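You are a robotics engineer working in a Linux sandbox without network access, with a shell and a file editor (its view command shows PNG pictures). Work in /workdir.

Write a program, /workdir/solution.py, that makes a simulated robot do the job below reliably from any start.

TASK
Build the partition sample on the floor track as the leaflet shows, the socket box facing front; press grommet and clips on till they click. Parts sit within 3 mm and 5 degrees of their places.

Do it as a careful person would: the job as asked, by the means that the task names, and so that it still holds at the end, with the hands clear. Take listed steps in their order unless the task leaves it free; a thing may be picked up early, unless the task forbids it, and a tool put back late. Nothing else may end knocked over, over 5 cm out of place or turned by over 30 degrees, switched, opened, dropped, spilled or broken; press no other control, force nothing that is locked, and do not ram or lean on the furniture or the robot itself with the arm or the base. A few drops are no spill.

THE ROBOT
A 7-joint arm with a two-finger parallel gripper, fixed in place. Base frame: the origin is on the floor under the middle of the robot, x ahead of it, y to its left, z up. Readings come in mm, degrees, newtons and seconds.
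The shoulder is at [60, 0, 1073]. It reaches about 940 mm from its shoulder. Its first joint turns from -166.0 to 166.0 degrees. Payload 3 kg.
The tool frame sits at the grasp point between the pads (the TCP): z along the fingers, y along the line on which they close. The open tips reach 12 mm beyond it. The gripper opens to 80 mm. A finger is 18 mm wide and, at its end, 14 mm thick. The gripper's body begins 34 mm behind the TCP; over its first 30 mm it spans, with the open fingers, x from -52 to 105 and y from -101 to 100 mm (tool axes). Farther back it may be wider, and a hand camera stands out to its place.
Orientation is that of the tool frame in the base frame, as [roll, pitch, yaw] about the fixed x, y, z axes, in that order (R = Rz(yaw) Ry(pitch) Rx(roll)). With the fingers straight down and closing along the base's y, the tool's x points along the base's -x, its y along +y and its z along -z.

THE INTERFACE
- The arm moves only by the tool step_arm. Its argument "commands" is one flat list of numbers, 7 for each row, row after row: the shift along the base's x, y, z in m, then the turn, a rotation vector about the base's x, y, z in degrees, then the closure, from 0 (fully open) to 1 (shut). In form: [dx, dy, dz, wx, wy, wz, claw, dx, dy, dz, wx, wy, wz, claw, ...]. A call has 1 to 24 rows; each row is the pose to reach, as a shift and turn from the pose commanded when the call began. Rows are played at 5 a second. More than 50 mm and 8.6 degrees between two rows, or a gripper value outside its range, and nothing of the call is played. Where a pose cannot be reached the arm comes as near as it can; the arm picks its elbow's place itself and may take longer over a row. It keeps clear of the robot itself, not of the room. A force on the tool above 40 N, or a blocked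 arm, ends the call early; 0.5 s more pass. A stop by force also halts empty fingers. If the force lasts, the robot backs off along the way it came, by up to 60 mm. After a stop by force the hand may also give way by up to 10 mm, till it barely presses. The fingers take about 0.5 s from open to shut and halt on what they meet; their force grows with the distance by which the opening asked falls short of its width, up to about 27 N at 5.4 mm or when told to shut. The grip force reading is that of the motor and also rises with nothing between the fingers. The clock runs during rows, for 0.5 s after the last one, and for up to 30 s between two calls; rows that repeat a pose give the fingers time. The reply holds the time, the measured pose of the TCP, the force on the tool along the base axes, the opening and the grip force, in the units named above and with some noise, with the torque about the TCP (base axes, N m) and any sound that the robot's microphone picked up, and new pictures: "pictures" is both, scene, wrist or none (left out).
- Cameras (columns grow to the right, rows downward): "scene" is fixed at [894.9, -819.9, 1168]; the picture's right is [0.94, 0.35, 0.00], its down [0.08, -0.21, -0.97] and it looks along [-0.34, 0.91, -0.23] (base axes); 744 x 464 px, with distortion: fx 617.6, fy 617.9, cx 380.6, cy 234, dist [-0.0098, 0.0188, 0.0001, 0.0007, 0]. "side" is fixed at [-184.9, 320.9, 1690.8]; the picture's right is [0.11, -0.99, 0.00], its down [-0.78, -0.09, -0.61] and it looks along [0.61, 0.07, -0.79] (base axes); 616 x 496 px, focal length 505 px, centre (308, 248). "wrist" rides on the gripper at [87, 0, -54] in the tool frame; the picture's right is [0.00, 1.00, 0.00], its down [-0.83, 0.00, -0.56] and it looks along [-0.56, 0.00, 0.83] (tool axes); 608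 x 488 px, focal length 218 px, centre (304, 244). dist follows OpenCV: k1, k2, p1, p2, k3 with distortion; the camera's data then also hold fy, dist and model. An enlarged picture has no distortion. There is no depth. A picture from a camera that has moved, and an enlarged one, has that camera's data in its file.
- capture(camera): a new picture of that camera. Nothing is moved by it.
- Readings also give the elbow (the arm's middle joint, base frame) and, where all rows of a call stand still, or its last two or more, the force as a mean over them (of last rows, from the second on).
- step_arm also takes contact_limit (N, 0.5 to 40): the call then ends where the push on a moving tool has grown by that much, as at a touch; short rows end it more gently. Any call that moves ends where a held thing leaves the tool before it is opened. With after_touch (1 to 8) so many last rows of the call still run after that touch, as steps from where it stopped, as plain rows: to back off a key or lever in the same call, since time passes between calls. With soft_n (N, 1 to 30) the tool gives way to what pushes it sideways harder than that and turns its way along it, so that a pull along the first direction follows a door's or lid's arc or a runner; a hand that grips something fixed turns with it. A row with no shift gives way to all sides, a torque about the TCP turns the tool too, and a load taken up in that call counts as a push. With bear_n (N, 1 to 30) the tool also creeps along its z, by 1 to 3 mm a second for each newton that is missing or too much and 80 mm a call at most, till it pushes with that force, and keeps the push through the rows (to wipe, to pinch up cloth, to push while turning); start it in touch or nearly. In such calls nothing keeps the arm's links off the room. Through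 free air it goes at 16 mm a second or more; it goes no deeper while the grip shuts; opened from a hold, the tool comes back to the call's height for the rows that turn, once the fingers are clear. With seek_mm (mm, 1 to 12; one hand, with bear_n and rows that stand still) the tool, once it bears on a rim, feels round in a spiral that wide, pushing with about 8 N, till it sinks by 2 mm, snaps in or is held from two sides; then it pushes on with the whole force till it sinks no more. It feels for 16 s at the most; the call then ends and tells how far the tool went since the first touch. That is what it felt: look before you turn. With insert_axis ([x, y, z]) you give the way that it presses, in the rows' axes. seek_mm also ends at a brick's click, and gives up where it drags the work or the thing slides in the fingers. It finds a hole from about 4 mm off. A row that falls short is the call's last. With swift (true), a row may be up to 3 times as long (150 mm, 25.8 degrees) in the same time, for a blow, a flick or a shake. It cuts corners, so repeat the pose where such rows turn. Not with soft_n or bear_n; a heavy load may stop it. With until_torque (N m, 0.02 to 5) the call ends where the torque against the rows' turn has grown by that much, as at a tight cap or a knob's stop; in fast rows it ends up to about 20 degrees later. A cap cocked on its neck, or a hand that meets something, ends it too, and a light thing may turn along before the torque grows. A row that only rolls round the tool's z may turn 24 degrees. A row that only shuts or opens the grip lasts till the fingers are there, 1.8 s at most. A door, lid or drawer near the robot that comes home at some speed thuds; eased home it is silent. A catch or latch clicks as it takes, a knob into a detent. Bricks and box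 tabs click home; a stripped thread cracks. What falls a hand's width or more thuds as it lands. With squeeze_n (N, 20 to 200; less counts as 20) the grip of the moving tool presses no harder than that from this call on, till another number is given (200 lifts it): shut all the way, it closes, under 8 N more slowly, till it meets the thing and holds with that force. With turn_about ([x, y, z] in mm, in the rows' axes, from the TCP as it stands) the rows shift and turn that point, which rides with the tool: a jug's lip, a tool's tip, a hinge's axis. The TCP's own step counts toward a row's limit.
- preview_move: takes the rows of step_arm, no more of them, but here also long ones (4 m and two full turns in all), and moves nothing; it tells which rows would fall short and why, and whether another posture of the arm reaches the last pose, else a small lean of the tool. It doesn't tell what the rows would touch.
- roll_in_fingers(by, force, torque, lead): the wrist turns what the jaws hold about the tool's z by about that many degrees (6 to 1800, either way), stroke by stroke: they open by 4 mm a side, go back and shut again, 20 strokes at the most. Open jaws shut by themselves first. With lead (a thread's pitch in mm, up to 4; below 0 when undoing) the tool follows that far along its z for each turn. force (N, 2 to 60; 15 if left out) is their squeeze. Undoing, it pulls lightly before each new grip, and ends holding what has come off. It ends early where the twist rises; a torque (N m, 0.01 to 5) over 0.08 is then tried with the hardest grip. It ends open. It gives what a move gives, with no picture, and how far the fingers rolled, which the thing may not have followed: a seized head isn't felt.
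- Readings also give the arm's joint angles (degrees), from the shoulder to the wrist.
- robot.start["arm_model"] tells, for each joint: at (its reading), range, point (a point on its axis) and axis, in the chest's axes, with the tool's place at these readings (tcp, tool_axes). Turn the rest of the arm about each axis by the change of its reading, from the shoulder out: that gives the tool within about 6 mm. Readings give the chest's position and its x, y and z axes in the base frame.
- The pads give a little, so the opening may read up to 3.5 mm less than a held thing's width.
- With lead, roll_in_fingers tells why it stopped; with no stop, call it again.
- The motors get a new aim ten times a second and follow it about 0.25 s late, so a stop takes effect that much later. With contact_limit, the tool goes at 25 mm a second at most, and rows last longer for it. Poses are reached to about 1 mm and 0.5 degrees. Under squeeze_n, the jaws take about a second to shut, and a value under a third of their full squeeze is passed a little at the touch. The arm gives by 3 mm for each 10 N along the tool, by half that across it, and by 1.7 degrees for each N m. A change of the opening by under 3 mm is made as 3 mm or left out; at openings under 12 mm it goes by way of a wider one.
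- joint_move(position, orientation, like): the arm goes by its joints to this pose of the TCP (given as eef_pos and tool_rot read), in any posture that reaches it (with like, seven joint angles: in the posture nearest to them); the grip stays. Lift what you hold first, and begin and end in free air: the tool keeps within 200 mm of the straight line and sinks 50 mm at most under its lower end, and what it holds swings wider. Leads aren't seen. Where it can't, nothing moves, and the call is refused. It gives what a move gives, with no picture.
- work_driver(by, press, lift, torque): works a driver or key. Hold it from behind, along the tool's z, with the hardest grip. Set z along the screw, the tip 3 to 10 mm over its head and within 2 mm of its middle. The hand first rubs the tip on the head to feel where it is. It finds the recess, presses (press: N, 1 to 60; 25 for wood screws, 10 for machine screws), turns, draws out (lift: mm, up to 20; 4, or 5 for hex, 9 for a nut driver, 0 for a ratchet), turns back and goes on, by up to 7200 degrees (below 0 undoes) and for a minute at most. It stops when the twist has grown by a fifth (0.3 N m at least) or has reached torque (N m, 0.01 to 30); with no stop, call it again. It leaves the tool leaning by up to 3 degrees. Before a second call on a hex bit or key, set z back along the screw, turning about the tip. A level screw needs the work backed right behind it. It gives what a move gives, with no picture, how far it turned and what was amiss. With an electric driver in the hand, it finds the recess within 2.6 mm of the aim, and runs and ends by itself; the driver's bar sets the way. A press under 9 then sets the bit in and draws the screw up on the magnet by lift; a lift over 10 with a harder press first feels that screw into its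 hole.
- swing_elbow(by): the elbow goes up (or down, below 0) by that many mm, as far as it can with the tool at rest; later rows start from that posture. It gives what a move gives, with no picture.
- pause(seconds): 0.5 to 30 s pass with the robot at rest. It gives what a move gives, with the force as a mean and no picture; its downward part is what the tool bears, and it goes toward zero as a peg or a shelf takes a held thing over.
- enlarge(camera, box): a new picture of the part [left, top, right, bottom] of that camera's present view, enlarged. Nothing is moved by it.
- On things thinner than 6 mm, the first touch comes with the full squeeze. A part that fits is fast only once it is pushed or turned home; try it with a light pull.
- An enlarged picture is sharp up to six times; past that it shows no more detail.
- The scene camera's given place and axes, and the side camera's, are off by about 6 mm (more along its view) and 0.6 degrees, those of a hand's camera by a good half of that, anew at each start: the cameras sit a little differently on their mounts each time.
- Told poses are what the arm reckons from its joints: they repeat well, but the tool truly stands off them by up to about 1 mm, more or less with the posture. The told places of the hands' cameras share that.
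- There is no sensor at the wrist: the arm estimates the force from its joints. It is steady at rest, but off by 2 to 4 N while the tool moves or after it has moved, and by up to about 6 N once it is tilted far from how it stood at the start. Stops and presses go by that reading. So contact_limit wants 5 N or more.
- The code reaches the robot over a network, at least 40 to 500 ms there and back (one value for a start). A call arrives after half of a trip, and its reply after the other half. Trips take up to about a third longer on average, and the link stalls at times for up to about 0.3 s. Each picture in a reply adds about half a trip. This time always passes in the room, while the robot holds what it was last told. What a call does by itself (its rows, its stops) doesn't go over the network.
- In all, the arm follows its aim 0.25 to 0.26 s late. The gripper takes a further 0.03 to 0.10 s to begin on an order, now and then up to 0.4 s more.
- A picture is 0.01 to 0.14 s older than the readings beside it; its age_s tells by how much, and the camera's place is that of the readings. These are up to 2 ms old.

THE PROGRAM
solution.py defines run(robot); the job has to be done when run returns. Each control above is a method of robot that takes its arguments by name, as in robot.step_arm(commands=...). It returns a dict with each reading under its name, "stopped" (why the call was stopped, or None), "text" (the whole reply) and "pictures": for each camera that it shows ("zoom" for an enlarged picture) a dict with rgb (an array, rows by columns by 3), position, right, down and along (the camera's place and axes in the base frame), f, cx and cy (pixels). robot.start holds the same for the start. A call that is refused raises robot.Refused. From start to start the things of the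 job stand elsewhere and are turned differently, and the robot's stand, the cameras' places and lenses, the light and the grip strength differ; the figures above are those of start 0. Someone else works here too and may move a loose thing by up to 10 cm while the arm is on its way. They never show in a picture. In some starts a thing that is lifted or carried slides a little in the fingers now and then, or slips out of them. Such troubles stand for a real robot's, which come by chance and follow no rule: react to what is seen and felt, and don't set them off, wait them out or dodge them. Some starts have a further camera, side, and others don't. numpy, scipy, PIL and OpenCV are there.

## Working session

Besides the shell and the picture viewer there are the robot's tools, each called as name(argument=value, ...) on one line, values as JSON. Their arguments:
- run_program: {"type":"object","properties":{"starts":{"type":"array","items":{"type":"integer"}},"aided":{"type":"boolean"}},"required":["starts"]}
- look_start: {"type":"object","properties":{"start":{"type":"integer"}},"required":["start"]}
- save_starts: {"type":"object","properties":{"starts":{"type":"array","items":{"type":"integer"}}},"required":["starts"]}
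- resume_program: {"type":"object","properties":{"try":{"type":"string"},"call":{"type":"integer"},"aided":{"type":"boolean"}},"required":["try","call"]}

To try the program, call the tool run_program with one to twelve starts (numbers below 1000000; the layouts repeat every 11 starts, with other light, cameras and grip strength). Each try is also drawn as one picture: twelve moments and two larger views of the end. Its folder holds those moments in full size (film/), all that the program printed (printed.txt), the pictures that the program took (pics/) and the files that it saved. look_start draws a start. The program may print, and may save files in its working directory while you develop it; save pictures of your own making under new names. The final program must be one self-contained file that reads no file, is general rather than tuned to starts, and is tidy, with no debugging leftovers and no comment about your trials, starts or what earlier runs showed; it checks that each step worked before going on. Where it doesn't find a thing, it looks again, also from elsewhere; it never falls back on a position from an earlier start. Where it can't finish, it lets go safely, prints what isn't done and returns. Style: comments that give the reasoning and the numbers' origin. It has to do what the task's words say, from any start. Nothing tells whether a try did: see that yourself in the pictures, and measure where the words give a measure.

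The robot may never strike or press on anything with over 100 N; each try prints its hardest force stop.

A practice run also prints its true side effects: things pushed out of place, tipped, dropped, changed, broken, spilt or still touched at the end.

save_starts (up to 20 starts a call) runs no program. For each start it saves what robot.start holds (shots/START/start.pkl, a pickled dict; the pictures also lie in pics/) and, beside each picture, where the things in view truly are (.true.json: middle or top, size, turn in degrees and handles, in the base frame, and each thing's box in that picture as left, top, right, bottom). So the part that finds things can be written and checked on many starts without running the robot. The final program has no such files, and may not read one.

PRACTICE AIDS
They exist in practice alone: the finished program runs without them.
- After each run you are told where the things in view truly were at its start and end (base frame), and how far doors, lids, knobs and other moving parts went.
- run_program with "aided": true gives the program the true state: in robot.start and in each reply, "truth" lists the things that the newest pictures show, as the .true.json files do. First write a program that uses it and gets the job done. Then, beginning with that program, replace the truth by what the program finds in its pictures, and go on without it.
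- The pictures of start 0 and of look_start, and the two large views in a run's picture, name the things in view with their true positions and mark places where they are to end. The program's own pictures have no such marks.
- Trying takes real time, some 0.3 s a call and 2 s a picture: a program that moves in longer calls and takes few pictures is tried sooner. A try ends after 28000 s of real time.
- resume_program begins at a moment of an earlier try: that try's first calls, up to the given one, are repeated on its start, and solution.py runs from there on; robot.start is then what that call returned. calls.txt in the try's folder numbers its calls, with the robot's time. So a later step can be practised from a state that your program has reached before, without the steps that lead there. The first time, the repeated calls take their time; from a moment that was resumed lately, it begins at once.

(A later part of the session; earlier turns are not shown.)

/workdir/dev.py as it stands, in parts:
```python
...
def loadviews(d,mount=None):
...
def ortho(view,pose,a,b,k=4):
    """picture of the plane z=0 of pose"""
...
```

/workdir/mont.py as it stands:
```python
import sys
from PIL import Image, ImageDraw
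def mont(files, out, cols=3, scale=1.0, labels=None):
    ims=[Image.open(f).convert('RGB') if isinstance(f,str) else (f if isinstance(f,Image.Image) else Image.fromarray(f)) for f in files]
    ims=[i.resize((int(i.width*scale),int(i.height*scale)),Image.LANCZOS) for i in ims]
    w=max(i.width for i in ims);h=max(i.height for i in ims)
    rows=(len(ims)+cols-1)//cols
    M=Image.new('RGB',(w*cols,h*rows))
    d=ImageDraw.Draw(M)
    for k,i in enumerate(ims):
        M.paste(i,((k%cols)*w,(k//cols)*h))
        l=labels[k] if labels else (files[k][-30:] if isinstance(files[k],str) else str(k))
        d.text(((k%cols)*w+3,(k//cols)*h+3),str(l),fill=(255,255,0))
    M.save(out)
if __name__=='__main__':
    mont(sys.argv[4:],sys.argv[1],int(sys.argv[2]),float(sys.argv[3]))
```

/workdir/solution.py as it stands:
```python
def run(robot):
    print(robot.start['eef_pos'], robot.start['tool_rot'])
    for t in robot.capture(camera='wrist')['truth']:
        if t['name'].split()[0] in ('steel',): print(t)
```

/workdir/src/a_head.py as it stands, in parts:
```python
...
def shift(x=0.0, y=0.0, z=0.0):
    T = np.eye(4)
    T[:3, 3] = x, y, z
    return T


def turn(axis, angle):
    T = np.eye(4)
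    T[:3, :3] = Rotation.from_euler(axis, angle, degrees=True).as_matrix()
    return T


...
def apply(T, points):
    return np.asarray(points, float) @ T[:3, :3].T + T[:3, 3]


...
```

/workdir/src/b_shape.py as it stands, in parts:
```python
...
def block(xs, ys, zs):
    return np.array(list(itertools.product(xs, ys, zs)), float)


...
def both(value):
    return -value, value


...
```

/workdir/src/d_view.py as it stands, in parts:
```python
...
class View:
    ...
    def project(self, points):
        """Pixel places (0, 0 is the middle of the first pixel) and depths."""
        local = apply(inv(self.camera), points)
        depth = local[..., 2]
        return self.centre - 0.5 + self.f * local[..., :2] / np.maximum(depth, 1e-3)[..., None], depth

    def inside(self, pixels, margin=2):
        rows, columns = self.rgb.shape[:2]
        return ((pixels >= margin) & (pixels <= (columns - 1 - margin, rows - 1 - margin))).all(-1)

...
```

View /workdir/v/a.png

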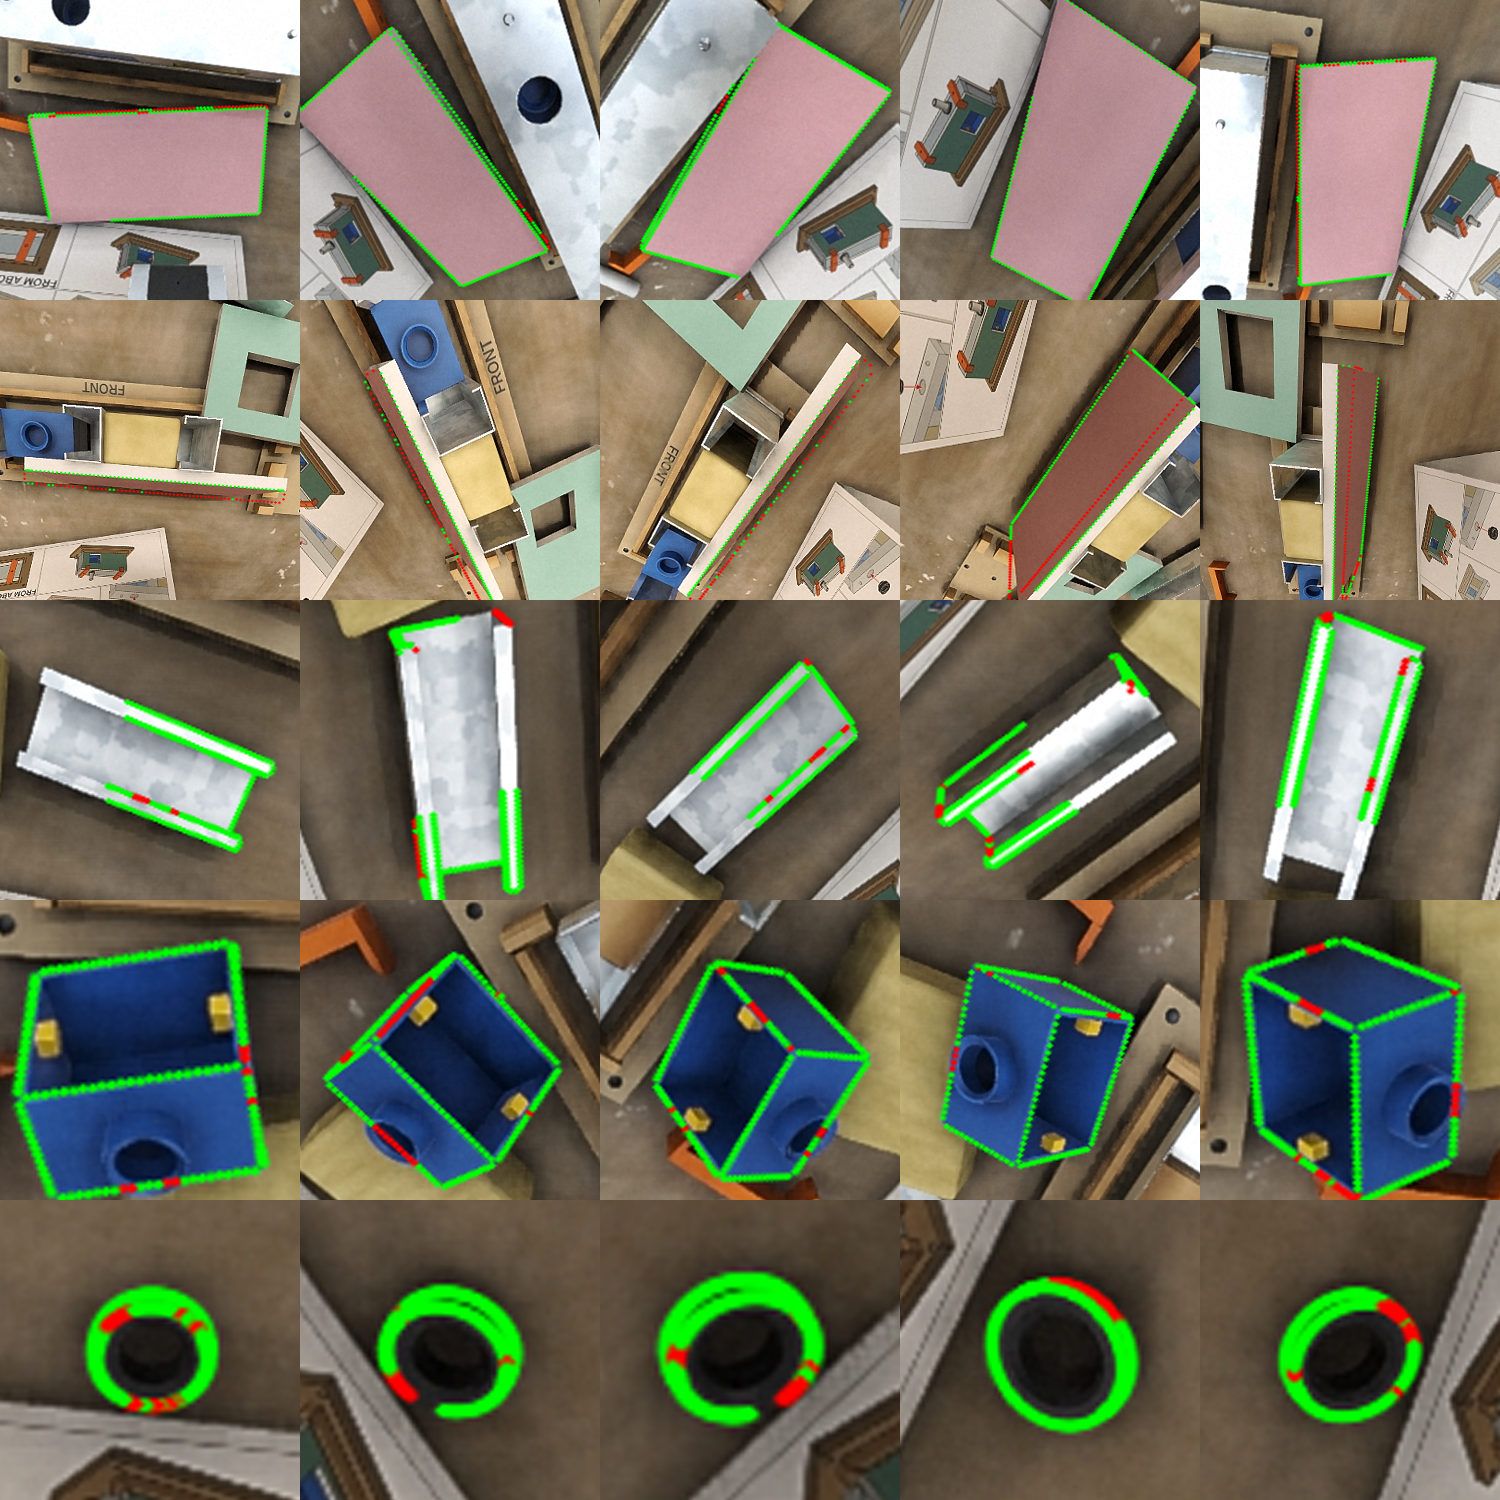

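```bash
cd /workdir; grep "calibrated\|found green\|found pink" runs/017_start59/trace.txt | cut -c1-150; cat > t33.py <<'E'
from dev import *
V=loadviews('017_start59'); print(len(V))
P=shift(279.5,809.5,740)@turn('z',-45)
c=[(v.inside(v.project(apply(P,block(both(110),both(70),(0,30))))[0]).sum(),v.number) for v in V[125:150]]; print(c)
ks=[k for n,k in c if n==8][:3]
ims=[np.hstack([ortho(V[k-1],P@shift(z=z),(-120,120),(-75,75),3) for z in (8,34)]) for k in ks]
cv2.imwrite('v/a.png',cv2.cvtColor(np.vstack(ims),cv2.COLOR_RGB2BGR))
E
python3 t33.py
```

```text
calibrated [479.96 552.23 757.05] -44.990573813107126 [ 0.42  0.31  4.7  -0.06  0.31 -0.06] Agreement(share=0.7695954294052851, count=7271, offered=72
found green board [255.65 787.56 814.38] -44.988117902652746 [-0.  0.  1.]
found pink board [300.83 832.73 814.68] -44.95102719009607 [-0.  0.  1.]
210
[(np.int64(2), 126), (np.int64(0), 127), (np.int64(0), 128), (np.int64(0), 129), (np.int64(6), 130), (np.int64(8), 131), (np.int64(8), 132), (np.int64(8), 133), (np.int64(8), 134), (np.int64(8), 135), (np.int64(4), 136), (np.int64(0), 137), (np.int64(0), 138), (np.int64(6), 139), (np.int64(8), 140), (np.int64(8), 141), (np.int64(8), 142), (np.int64(8), 143), (np.int64(8), 144), (np.int64(4), 145), (np.int64(0), 146), (np.int64(0), 147), (np.int64(6), 148), (np.int64(8), 149), (np.int64(8), 150)]
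```

View /workdir/v/a.png

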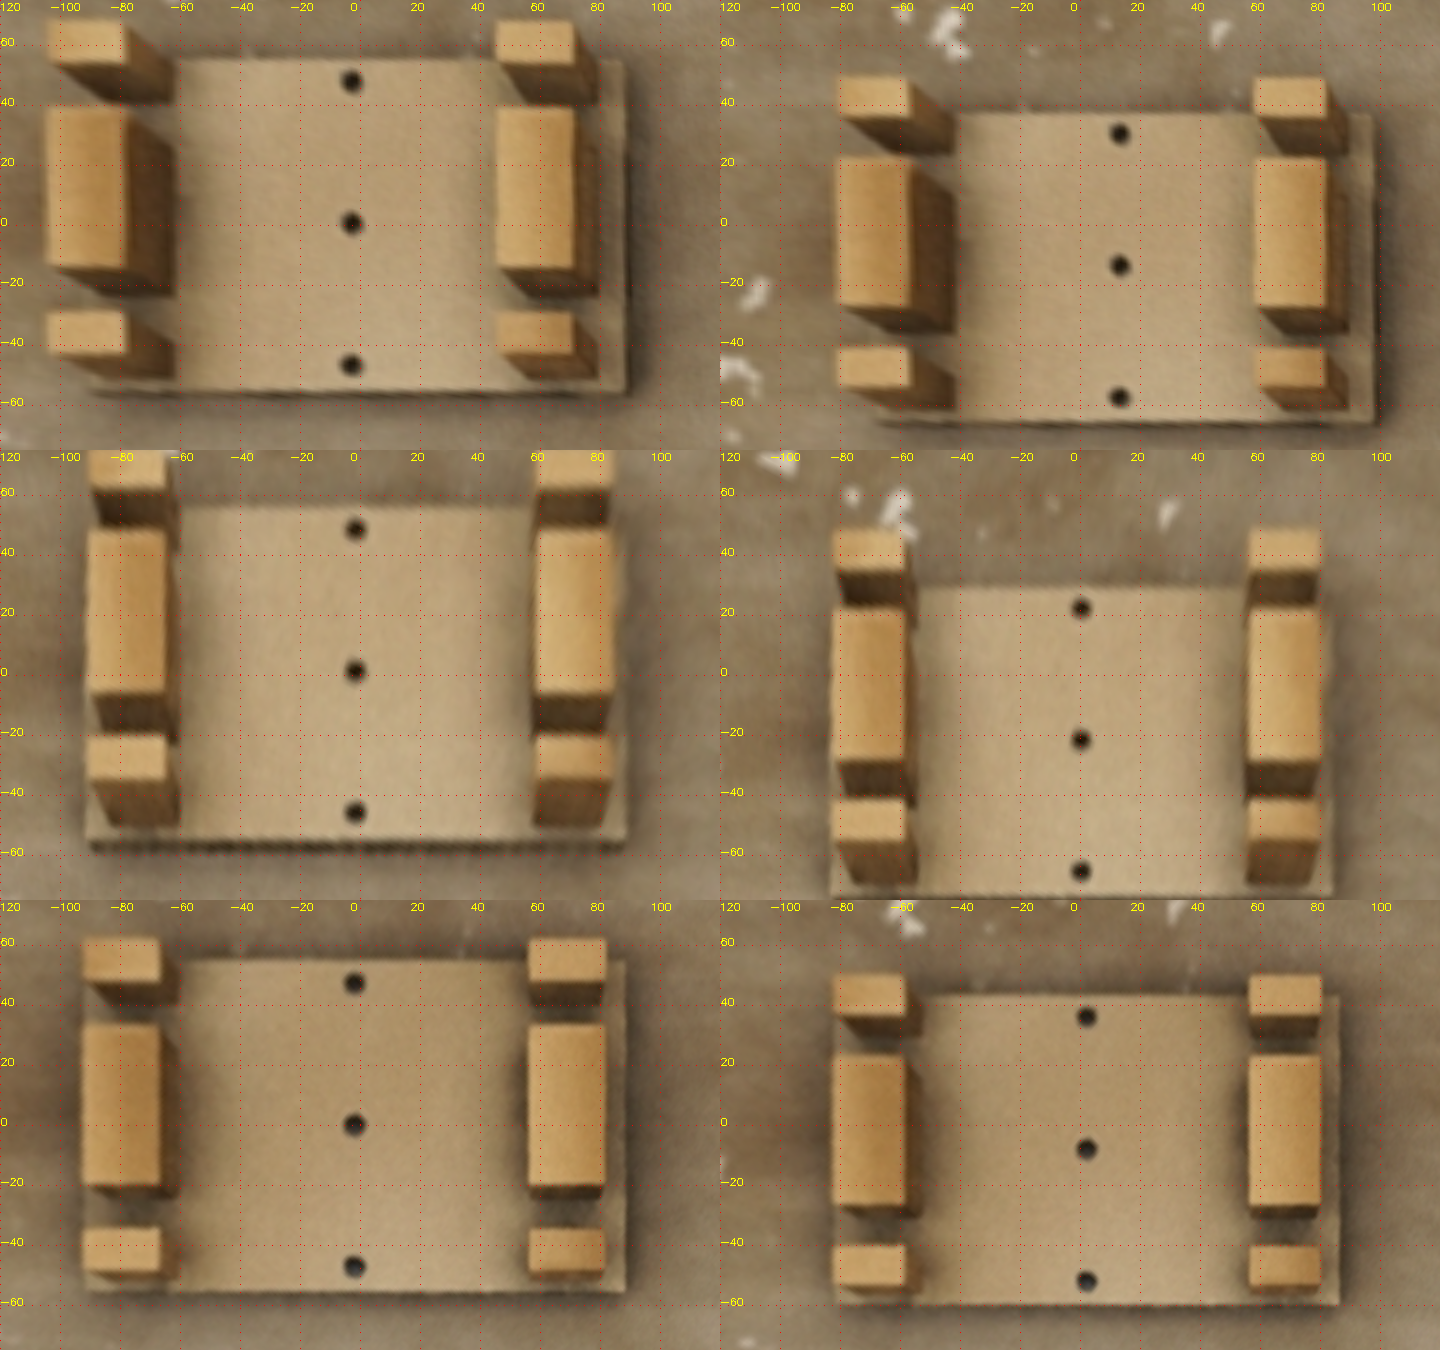

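```bash
cd /workdir && ./build.sh && wc -l src/*.py solution.py && cat build.sh && ls
```

```text
    84 src/a_head.py
   185 src/b_shape.py
   207 src/c_parts.py
   218 src/d_view.py
   231 src/e_find.py
   158 src/e_tumble.py
   188 src/f_arm.py
   151 src/g_moves.py
   181 src/g_survey.py
   233 src/h_grasp.py
   325 src/i_handle.py
   155 src/j_job.py
    20 src/z_dev.py
  2336 solution.py
  4672 total
#!/bin/bash
# build.sh [extra file]: concatenates the sources into solution.py
cd /workdir; cat src/*.py $1 > solution.py; python3 -c "import ast;ast.parse(open('solution.py').read())"
base0.py
build.sh
cal0.pkl
cal1.pkl
cal10.pkl
dev.py
drops.py
fmt.py
good_014.py
good_017.py
hand_view.py
log.sh
m5.py
meas0.py
meas1.py
meas2.py
meas3.py
meas4.py
mont.py
old_handle.py
one.py
pics
runs
scen.py
shots
sim.py
solution.py
src
start0
sub.py
t1.py
t10.py
t11.py
t12.py
t13.py
t14.py
t15.py
t16.py
t17.py
t18.py
t19.py
t2.py
t20.py
t21.py
t22.py
t23.py
t24.py
t25.py
t26.py
t27.py
t28.py
t29.py
t3.py
t30.py
t31.py
t32.py
t33.py
t4.py
t5.py
t6.py
t7.py
t8.py
t9.py
t_ik.py
v
why.py
why2.py
x_drop.py
x_job.py
x_survey.py
```

```bash
cd /workdir && cat src/a_head.py src/b_shape.py src/c_parts.py
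```

```text
"""Builds the partition sample as its leaflet shows."""
import collections
import contextlib
import functools
import itertools

import cv2
import numpy as np
from scipy import ndimage
from scipy.spatial import ConvexHull
from scipy.spatial.transform import Rotation

# ---------------------------------------------------------------------------
# Poses: 4 x 4 matrices, millimetres and degrees.
# ---------------------------------------------------------------------------


def shift(x=0.0, y=0.0, z=0.0):
    T = np.eye(4)
    T[:3, 3] = x, y, z
    return T


def turn(axis, angle):
    T = np.eye(4)
    T[:3, :3] = Rotation.from_euler(axis, angle, degrees=True).as_matrix()
    return T


def twist(six):
    """The pose of a shift and a rotation vector (radians)."""
    T = shift(*six[:3])
    T[:3, :3] = Rotation.from_rotvec(six[3:6]).as_matrix()
    return T


def untwist(T):
    return np.r_[T[:3, 3], Rotation.from_matrix(T[:3, :3]).as_rotvec()]


def inv(T):
    out = np.eye(4)
    out[:3, :3] = T[:3, :3].T
    out[:3, 3] = -T[:3, :3].T @ T[:3, 3]
    return out


def moved(pose, axes, move):
    """A pose after a move given in other axes. It is squared up, as rounding errors would multiply."""
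    return twist(untwist(pose @ axes @ move @ inv(axes)))


def apply(T, points):
    return np.asarray(points, float) @ T[:3, :3].T + T[:3, 3]


def apart(A, B):
    """Distance and angle between two poses."""
    six = untwist(inv(A) @ B)
    return np.linalg.norm(six[:3]), np.degrees(np.linalg.norm(six[3:]))


def between(A, B, share):
    """The pose that share of the straight way from A to B."""
    T = A @ twist(np.r_[0, 0, 0, untwist(inv(A) @ B)[3:] * share])
    T[:3, 3] = A[:3, 3] + (B[:3, 3] - A[:3, 3]) * share
    return T


def straight(start, end, step):
    """Poses that lead straight to end, step mm and as many degrees (6 at the most) apart; none if it is there."""
    way, angle = apart(start, end)
    n = int(np.ceil(max(way / step, angle / min(6, step)) - 1e-3))
    return [between(start, end, (i + 1) / n) for i in range(n)]


def heading(vector):
    return np.degrees(np.arctan2(vector[1], vector[0]))


def unit(v):
    return v / (np.linalg.norm(v, axis=-1, keepdims=True) + 1e-12)


# ---------------------------------------------------------------------------
# Shapes: convex solids (for hiding and for collisions) and the edges that a
# camera can see on them.
# ---------------------------------------------------------------------------


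def block(xs, ys, zs):
    return np.array(list(itertools.product(xs, ys, zs)), float)


def drum(radius, zs, x=0.0, y=0.0):
    a = np.radians(np.arange(0, 360, 22.5))
    return np.array([(x + radius * c, y + radius * s, z)
                     for z in zs for c, s in zip(np.cos(a), np.sin(a))])


def both(value):
    return -value, value


def path(points, closed=False):
    """The straight edges that join these points in turn."""
    points = list(points)
    return list(zip(points, points[1:] + points[:1] if closed else points[1:]))


def frame(xs, ys, z):
    """The four edges of a level rectangle."""
    return path([(xs[0], ys[0], z), (xs[1], ys[0], z), (xs[1], ys[1], z), (xs[0], ys[1], z)], True)


def posts(corners, zs):
    return [((x, y, zs[0]), (x, y, zs[1])) for x, y in corners]


def cage(xs, ys, zs):
    """The twelve edges of a block."""
    return frame(xs, ys, zs[0]) + frame(xs, ys, zs[1]) + posts(itertools.product(xs, ys), zs)


class Shape:
    """solids: corner lists; lines: pairs of ends; rings: (x, y, z, radius), level;
    tubes: (x, y, radius, low, high), upright, of which only the outline shows."""

    def __init__(self, solids, lines=(), rings=(), tubes=(), spacing=3.0, trim=1.5):
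        self.solids, self.tubes, self.spacing = solids, tubes, spacing
        self.faces = [np.unique(ConvexHull(s).equations.round(6), axis=0) for s in solids]
        self.corners = np.vstack(solids)
        self.low, self.high = self.corners.min(0), self.corners.max(0)
        self.middle = (self.low + self.high) / 2
        self.radius = np.linalg.norm(self.corners - self.middle, axis=1).max()
        self.inner = np.vstack([share * solid + (1 - share) * solid.mean(0) for solid in solids for share in (0.4, 0.8)])
        marks = [np.zeros((0, 7))]
        for a, b in np.array(lines, float):
            length = np.linalg.norm(b - a)
            n = max(1, int((length - 2 * trim) / spacing))
            at = trim + (np.arange(n) + 0.5) / n * (length - 2 * trim)
            marks.append(np.c_[a + np.outer(at, unit(b - a)), np.tile(unit(b - a), (n, 1)), np.full(n, len(marks))])
        for x, y, z, r in rings:
            a = np.linspace(0, 2 * np.pi, max(12, int(4 * np.pi * r / spacing)), endpoint=False)
            marks.append(np.c_[x + r * np.cos(a), y + r * np.sin(a), z + 0 * a,
                               -np.sin(a), np.cos(a), 0 * a, np.full(len(a), len(marks))])
        self.marks = np.vstack(marks)

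    def hull(self):
        return Shape([self.corners])

    def core(self):
        return Shape([self.middle + 0.8 * (self.corners - self.middle)])

    def skeleton(self):
        """Points along the solids' edges: two convex bodies can only meet at one of these."""
        points = []
        for solid in self.solids:
            hull = ConvexHull(solid)
            for face, corners in enumerate(hull.simplices):
                for k, other in enumerate(hull.neighbors[face]):
                    if other > face and hull.equations[face, :3] @ hull.equations[other, :3] < 0.999:
                        a, b = solid[np.delete(corners, k)]
                        length = np.linalg.norm(b - a)
                        points.append(np.linspace(a, b, 2 + int(length / max(4, length / 24))))
        return np.unique(np.vstack(points).round(2), axis=0)

    def edges(self, eye):
        """Points on the edges and their directions, for an eye at this place in the shape's frame."""
        marks = [self.marks]
        for x, y, r, low, high in self.tubes:
            far = np.hypot(eye[0] - x, eye[1] - y)
            z = np.arange(low + 1, high - 0.9, self.spacing / 2)
            for a in both(np.arccos(r / far)) if far > 1.5 * r else ():
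                a += np.arctan2(eye[1] - y, eye[0] - x)
                marks.append(np.c_[np.tile([x + r * np.cos(a), y + r * np.sin(a)], (len(z), 1)), z,
                                   np.tile([0, 0, 1, 0], (len(z), 1))])
        marks = np.vstack(marks)
        return marks[:, :3], marks[:, 3:6], marks[:, 6]

    def cut(self, eye, points, grow):
        """Where each ray from the eye (0) through a point (1) first meets the shape; inf if never."""
        rays = points - eye
        first = np.full(len(points), np.inf)
        for faces in self.faces:
            start = faces[:, :3] @ eye + faces[:, 3] - grow
            slope = rays @ faces[:, :3].T
            at = -start / np.where(np.abs(slope) < 1e-9, 1e-9, slope)
            enter = np.where(slope < -1e-9, at, 0).max(1)
            leave = np.where(slope >= -1e-9, at, np.inf).min(1)
            first = np.where(enter < leave, np.minimum(first, enter), first)
        return first

    def faces_eye(self, eye, points):
        """Which of the shape's own points show. The edges of a face that is seen at under
        2 degrees (0.5 mm in 15) don't count: they run into the outline and would be matched with it."""
        seen = self.cut(eye, points, -0.12) >= 1
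        seen[seen] = (1 - self.cut(eye, points[seen], 0.5)) * np.linalg.norm(points[seen] - eye, axis=1) < 15
        return seen

    def gap(self, points):
        """How far each point lies outside the shape (a little low near corners)."""
        return np.min([(points @ f[:, :3].T + f[:, 3]).max(1) for f in self.faces], axis=0)


class Thing:
    """A shape at a pose in the base frame, or in the tool's frame while it is held."""

    def __init__(self, shape, pose, held=False):
        self.shape, self.pose, self.held = shape, pose, held

    def pose_in(self, view):
        return view.tool @ self.pose if self.held else self.pose

    @property
    def middle(self):
        return apply(self.pose, self.shape.middle)


def clearance(things, others, enough=30.0):
    """The smallest gap between two sets of things, enough at the most; it is negative
    where they overlap, and not worked out any further below -4."""
    least = enough
    for a, b in itertools.product(things, others):
        if least < -4:
            break
        if np.linalg.norm(a.middle - b.middle) > a.shape.radius + b.shape.radius + least:
            continue
        for one, two in ((a, b), (b, a)):
            points = apply(inv(two.pose) @ one.pose, one.shape.skeleton)
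            points = points[((points > two.shape.low - least) & (points < two.shape.high + least)).all(1)]
            if len(points):
                least = min(least, two.shape.gap(points).min())
    return least


def lowest(things):
    return min(apply(t.pose, t.shape.corners)[:, 2].min() for t in things)


# The hand in the tool's frame: the data sheet's figures, rounded outward.
PALM = Shape([
    np.vstack([block(both(21), both(102), [-34]), block(both(32), both(102), [-108])]),
    block((-53, -25), both(18), (-84, -42)),
    block((-46, 46), (-90, 46), (-260, -108)),
    block((-20, 45), (40, 105), (-125, -75))])
CAMERA = Shape([block((74, 113), both(22), (-88, -48)),
                np.vstack([block([28], both(8), (-103, -87)), block([80], both(8), (-84, -68))])])


@functools.lru_cache(maxsize=None)
def fingers(width):
    solids = []
    for side in both(1):
        def ys(inner, outer):
            return side * (width / 2 + inner), side * (width / 2 + outer)
        solids += [block(both(9), ys(0, 14), (-6, 12)),
                   np.vstack([block(both(9), ys(5, 14), [-6]), block(both(10.5), ys(11, 25), [-23])]),
                   block(both(10.5), ys(10, 25), (-34, -23))]
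    return Shape(solids)


def hand_at(tool, width):
    return [Thing(shape, tool) for shape in (fingers(round(width)), PALM, CAMERA)]


# ---------------------------------------------------------------------------
# The kit. Sizes were measured on enlarged pictures of the parts. Each shape has
# its origin in the middle of its foot and stands as it does in the finished
# sample: x along the track to the right, y to the back, z up.
# ---------------------------------------------------------------------------

PLATE = 18.0             # thickness of the floor track's plate; the sample's origin is on top of it


def make_base():
    solids = [block(both(165), both(70), (-PLATE, 0)), block(both(131), both(25), (0, 2))]
    lines = frame(both(165), both(70), 0)
    for s in both(1):
        solids += [
            block(both(131), (s * 24.8, s * 26.4), (0, 28)),                       # the track's flange
            np.vstack([block(both(132), (s * 40.2, s * 50.2), (0, 16)),            # the board's rail
                       block(both(132), (s * 42.8, s * 47.8), [20])]),
            np.vstack([block((s * 18.1, s * 92.9), both(24.8), (2, 17)),           # the block of a bay
                       block((s * 20, s * 91), both(24.8), [20])]),
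            block((s * 129.1, s * 132), both(24.8), (2, 21))]                      # the track's end
        solids += [block((s * 132, s * 141), (t * 26.5, t * 50.2), (0, 22)) for t in both(1)]
        lines += [((-130, s * y, 20), (130, s * y, 20)) for y in (42.8, 47.8)]
        lines += [((s * x, -23, z), (s * x, 23, z)) for x, z in ((18.1, 17), (20, 20), (91, 20), (92.9, 17))]
    screws = [(x, y, 0.8, 3.9) for x in both(154) for y in both(59)]
    return Shape(solids, lines, screws, spacing=4)


def make_leaflet():
    """An A3 sheet that leans back."""
    sheet = np.array([(-210, -96.5, 0), (210, -96.5, 0), (210, 48, 265), (-210, 48, 265)])
    return Shape([np.vstack([sheet, sheet + (0, 2, 0)])], path(sheet, True), spacing=6)


def make_stud():
    """A channel that opens toward +x."""
    x, y, lip, t, top = 17.5, 24, 17, 1.5, 130
    solids = [block((-x, t - x), both(y), (0, top))]
    for s in both(1):
        solids += [block(both(x), (s * y, s * (y - t)), (0, top)), block((x - t, x), (s * y, s * lip), (0, top))]
    outer = [(x, lip), (x, y), (-x, y), (-x, -y), (x, -y), (x, -lip)]
    inner = [(x - t, lip), (x - t, y - t), (t - x, y - t), (t - x, t - y), (x - t, t - y), (x - t, -lip)]
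    lines = posts(outer + [inner[0], inner[-1]], (0, top))
    for outline, z in itertools.product((outer, inner), (0, top)):
        lines += path((a, b, z) for a, b in outline)
    return Shape(solids, lines, spacing=2.5, trim=1)


def make_box():
    """Open toward -y, with the conduit's collar on top."""
    body = both(37), both(23.5), (0, 72)
    return Shape([block(*body), drum(14.1, (72, 85))], cage(*body), [(0, 0, 85, 14.1)], [(0, 0, 14.1, 72, 85)])


def make_wool():
    """Its edges are rounded, so they show a little inside its size."""
    body = both(36), both(22.5), (0, 105.5)
    return Shape([block(*body)], cage(*body), trim=6)


def make_head():
    """A channel that opens downward, with capped ends, the grommet's hole and two pins for the clips."""
    x, y, top = 131, 26.5, 27
    solids = [block(both(x), both(y), (top - 2, top))] + [drum(2.5, (top, 34), at) for at in both(100)]
    for s in both(1):
        solids += [block(both(x), (s * y, s * (y - 1.6)), (0, top)), block((s * x, s * (x - 1.6)), both(y), (12, top))]
    lines = frame(both(x), both(y), top) + posts(itertools.product(both(x), both(y)), (0, top))
    lines += [((-x, s, 0), (x, s, 0)) for s in both(y)]
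    return Shape(solids, lines, [(55.5, 0, z, 13.1) for z in (top, top - 2)] + [(at, 0, top, 2.5) for at in both(100)])


def make_grommet():
    return Shape([drum(17.5, (7, 16)), drum(13, (0, 7))], (), [(0, 0, 16, 17.5), (0, 0, 16, 13), (0, 0, 7, 17.5)],
                 [(0, 0, 17.5, 7, 16)], spacing=2)


def make_conduit():
    rings = [(0, 0, z, r) for z in (0, 90) for r in (10, 7.9)]
    return Shape([drum(10, (0, 90))], (), rings, [(0, 0, 10, 0, 90)])


def make_board(window):
    body = both(131), both(6.25), (0, 134)
    lines = cage(*body)
    for y in body[1] if window else ():
        lines += path([(21, y, 29), (90, y, 29), (90, y, 91), (21, y, 91)], True)
    return Shape([block(*body)], lines, spacing=4)


def make_clip():
    """A bridge across the partition; its legs taper at their ends."""
    x, y, inner, back, top = 11, 44.6, 40.4, 20, 31
    solids = [block(both(x), both(y), (back, top))]
    outline = [(-y, 0), (-y, top), (y, top), (y, 0), (y - 1, 0), (inner, 8), (inner, back),
               (-inner, back), (-inner, 8), (1 - y, 0)]
    lines = [((-x, a, b), (x, a, b)) for a, b in outline[:4]]
    for s in both(1):
        solids.append(np.vstack([block(both(x), (s * y, s * inner), (8, back)),
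                                 block(both(x), (s * y, s * (y - 1)), [0])]))
        lines += [edge for edge in path(((s * x, a, b) for a, b in outline), True)
                  if np.linalg.norm(np.subtract(*edge)) > 3]
    return Shape(solids, lines, [(0, 0, top, 3.1)], spacing=2, trim=1)


# Two parallel faces that the pads can take: they close along the y of axes; xs and zs bound the
# faces. A round one may be turned about the part's z. cost says how much worse it is than the best.
Pinch = collections.namedtuple('Pinch', 'axes width xs zs cost round', defaults=(0.0, False))
ALONG_X, ALONG_Y, ALONG_Z = turn('z', 90), np.eye(4), turn('x', 90)


class Kind:
    """A sort of part. twins: the turns about its middle that leave it the same. rests: the turns
    with which it lies still on the bench. heft: how much a grip off its middle matters. stub: how much
    of its height is a stub on top (or below, under 0), which its outline hardly shows.
    colour: the logarithms of red and blue over green, and of green, less those of the bench."""

    def __init__(self, name, shape, colour, pinches=(), twins=(), rests=(), heft=1.0, stub=0.0):
        self.name, self.shape, self.colour, self.pinches = name, shape, colour, pinches
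        self.heft, self.stub = heft, stub
        middle = shift(*shape.middle)
        self.twins = [np.eye(4)] + [middle @ twin @ inv(middle) for twin in twins]
        self.rests = [np.eye(4)] + list(rests)
        # The same, but telling twins apart: they differ for a hand that holds the part.
        turns = [rest @ twin for rest in self.rests for twin in self.twins]
        self.lies = list({tuple(turned[2, :3].round(2) + 0.0): turned for turned in turns[::-1]}.values())

    def lookalikes(self):
        """The square turns about its middle that leave its outline much the same, one of each set of twins."""
        size = self.shape.high - self.shape.low - (0, 0, abs(self.stub))
        middle, found = shift(*self.shape.middle) @ shift(z=-self.stub / 2), []
        for vector in sorted(Rotation.create_group('O').as_rotvec(), key=np.linalg.norm):
            way = middle @ twist(np.r_[0, 0, 0, vector]) @ inv(middle)
            if np.abs(np.abs(way[:3, :3] @ size) - size).max() < 15 and all(
                    apart(way @ twin, other)[1] > 5 for twin in self.twins for other in found):
                found.append(way)
        return found

    def resting(self, turned):
        """The pose of a part so turned that touches z = 0 from above, its middle over the origin."""
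        pose = turned @ shift(*-self.shape.middle)
        return shift(z=-apply(pose, self.shape.corners)[:, 2].min()) @ pose


HALF_X, HALF_Y, HALF_Z = (turn(axis, 180) for axis in 'xyz')
SPINS = [turn('z', angle) for angle in range(30, 360, 30)]
BASE = Kind('floor track', make_base(), None, twins=[HALF_Z])
LEAFLET = Kind('leaflet', make_leaflet(), (-0.07, 0.12, 0.45))
PROP = Shape([np.vstack([LEAFLET.shape.corners, block(both(210), [96.5], [0])])])           # the room behind it
HOLDER = Kind("conduit's holder", Shape([block(both(28), both(28), (0, 26))], cage(both(28), both(28), (0, 26))), None)
RACK = Shape([block(both(90), both(23), (-8, 0)), block(both(81), both(19), (0, 26))])     # round the foot of a board
STUD = Kind('stud', make_stud(), (-0.05, 0.06, 0.0),
            [Pinch(ALONG_Y, 48, both(17.5), (0, 130))]
            + [Pinch(ALONG_X, 35, lip, (0, 130), 1.0) for lip in ((17, 24), (-24, -17))],
            [HALF_X], [turn('y', 90), turn('y', -90), turn('x', 90)])
WOOL = Kind('wool', make_wool(), (0.01, -0.23, 0.1),
            [Pinch(ALONG_Y, 46, both(34), (2, 105)), Pinch(ALONG_X, 73, both(21), (2, 105), 2.0)],
            [HALF_X, HALF_Y, HALF_Z], [turn('x', 90), turn('y', 90)], 0.5)
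BOX = Kind('box', make_box(), (-0.52, 0.62, -0.3),
           [Pinch(ALONG_Y, 47, both(37), (68.5, 72)), Pinch(ALONG_X, 74, both(23.5), (0, 72), 2.5),
            Pinch(ALONG_Y, 28.2, both(4), (72, 85), 2.5, True)],
           [], [turn('x', 90), turn('x', -90), turn('y', 90), turn('y', -90)], stub=13)
HEAD = Kind('head track', make_head(), (-0.09, 0.14, 0.4),
            [Pinch(ALONG_Y, 53, both(131), (0, 27))]
            + [Pinch(shift(z=13.5) @ ALONG_Z, 27, both(90), flange, 2.0) for flange in ((23, 26.5), (-26.5, -23))],
            [], [turn('x', 90), turn('x', -90), HALF_X], 2.0, 7)
GROMMET = Kind('grommet', make_grommet(), (-0.09, 0.14, -0.55),
               [Pinch(ALONG_Y, 35, both(5), (7, 16), 0.0, True)], SPINS, [HALF_X, turn('x', 90)], stub=-7)
CONDUIT = Kind('conduit', make_conduit(), (-0.05, 0.09, 0.25), [Pinch(ALONG_Y, 20, both(5), (0, 90), 0.0, True)],
               SPINS + [HALF_X] + [HALF_X @ spin for spin in SPINS], [turn('x', 90)], 0.5)
GREEN = Kind('green board', make_board(True), (-0.33, 0.05, -0.15),
             [Pinch(ALONG_Y, 12.5, both(131), (92, 134))], heft=2.0)
PINK = Kind('pink board', make_board(False), (0.17, 0.16, -0.15),
            [Pinch(ALONG_Y, 12.5, both(131), (92, 134))], heft=2.0)
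BOARDS = GREEN, PINK
CLIP = Kind('clip', make_clip(), (0.38, -0.54, 0.1),
            [Pinch(ALONG_X, 22, both(44.6), (20, 31)), Pinch(shift(z=25.5) @ ALONG_Z, 11, both(11), both(40))]
            + [Pinch(shift(y=y), 4.2, both(11), (3, 20), 1.0) for y in both(42.5)],
            [HALF_Z], [turn('y', 90), HALF_Y], 0.2)

# The leaflet's steps, in its order. entry: how far above its place a part first meets the sample.
# guides: the parts that it has to fit between or onto, and along: in which of x and y they bind it.
# loose: how far above its place the fingers let go of it, as there is no room for them lower down.
Place = collections.namedtuple('Place', 'name kind pose entry guides along loose clicks',
                               defaults=((), (1, 1), 0.0, False))
STUDS = 'left stud', 'middle stud', 'right stud'
PLACES = [
    Place('left stud', STUD, shift(-111, 0, 2), 26),
    Place('middle stud', STUD, shift(0, 0, 2), 26),
    Place('right stud', STUD, shift(111, 0, 2) @ HALF_Z, 26),
    Place('wool', WOOL, shift(-55.5, 0, 20), 112, STUDS[:2], (1, 0)),
    Place('socket box', BOX, shift(55.5, 0, 20), 112, STUDS[1:], (1, 0)),
    Place('head track', HEAD, shift(0, 0, 107), 25, STUDS[::2]),
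    Place('grommet', GROMMET, shift(55.5, 0, 127), 7, ['head track'], loose=2, clicks=True),
    Place('conduit', CONDUIT, shift(55.5, 0, 92), 51, ['grommet']),
    Place('green board', GREEN, shift(0, -33.3, 0), 134, loose=14),
    Place('pink board', PINK, shift(0, 33.3, 0), 134, loose=14),
    Place('left clip', CLIP, shift(-100, 0, 114), 20, ['head track'], loose=5, clicks=True),
    Place('right clip', CLIP, shift(100, 0, 114), 20, ['head track'], loose=5, clicks=True)]
PLACE = {place.name: place for place in PLACES}


class Part(Thing):
    def __init__(self, kind, pose):
        super().__init__(kind.shape, pose)
        self.kind = kind
```

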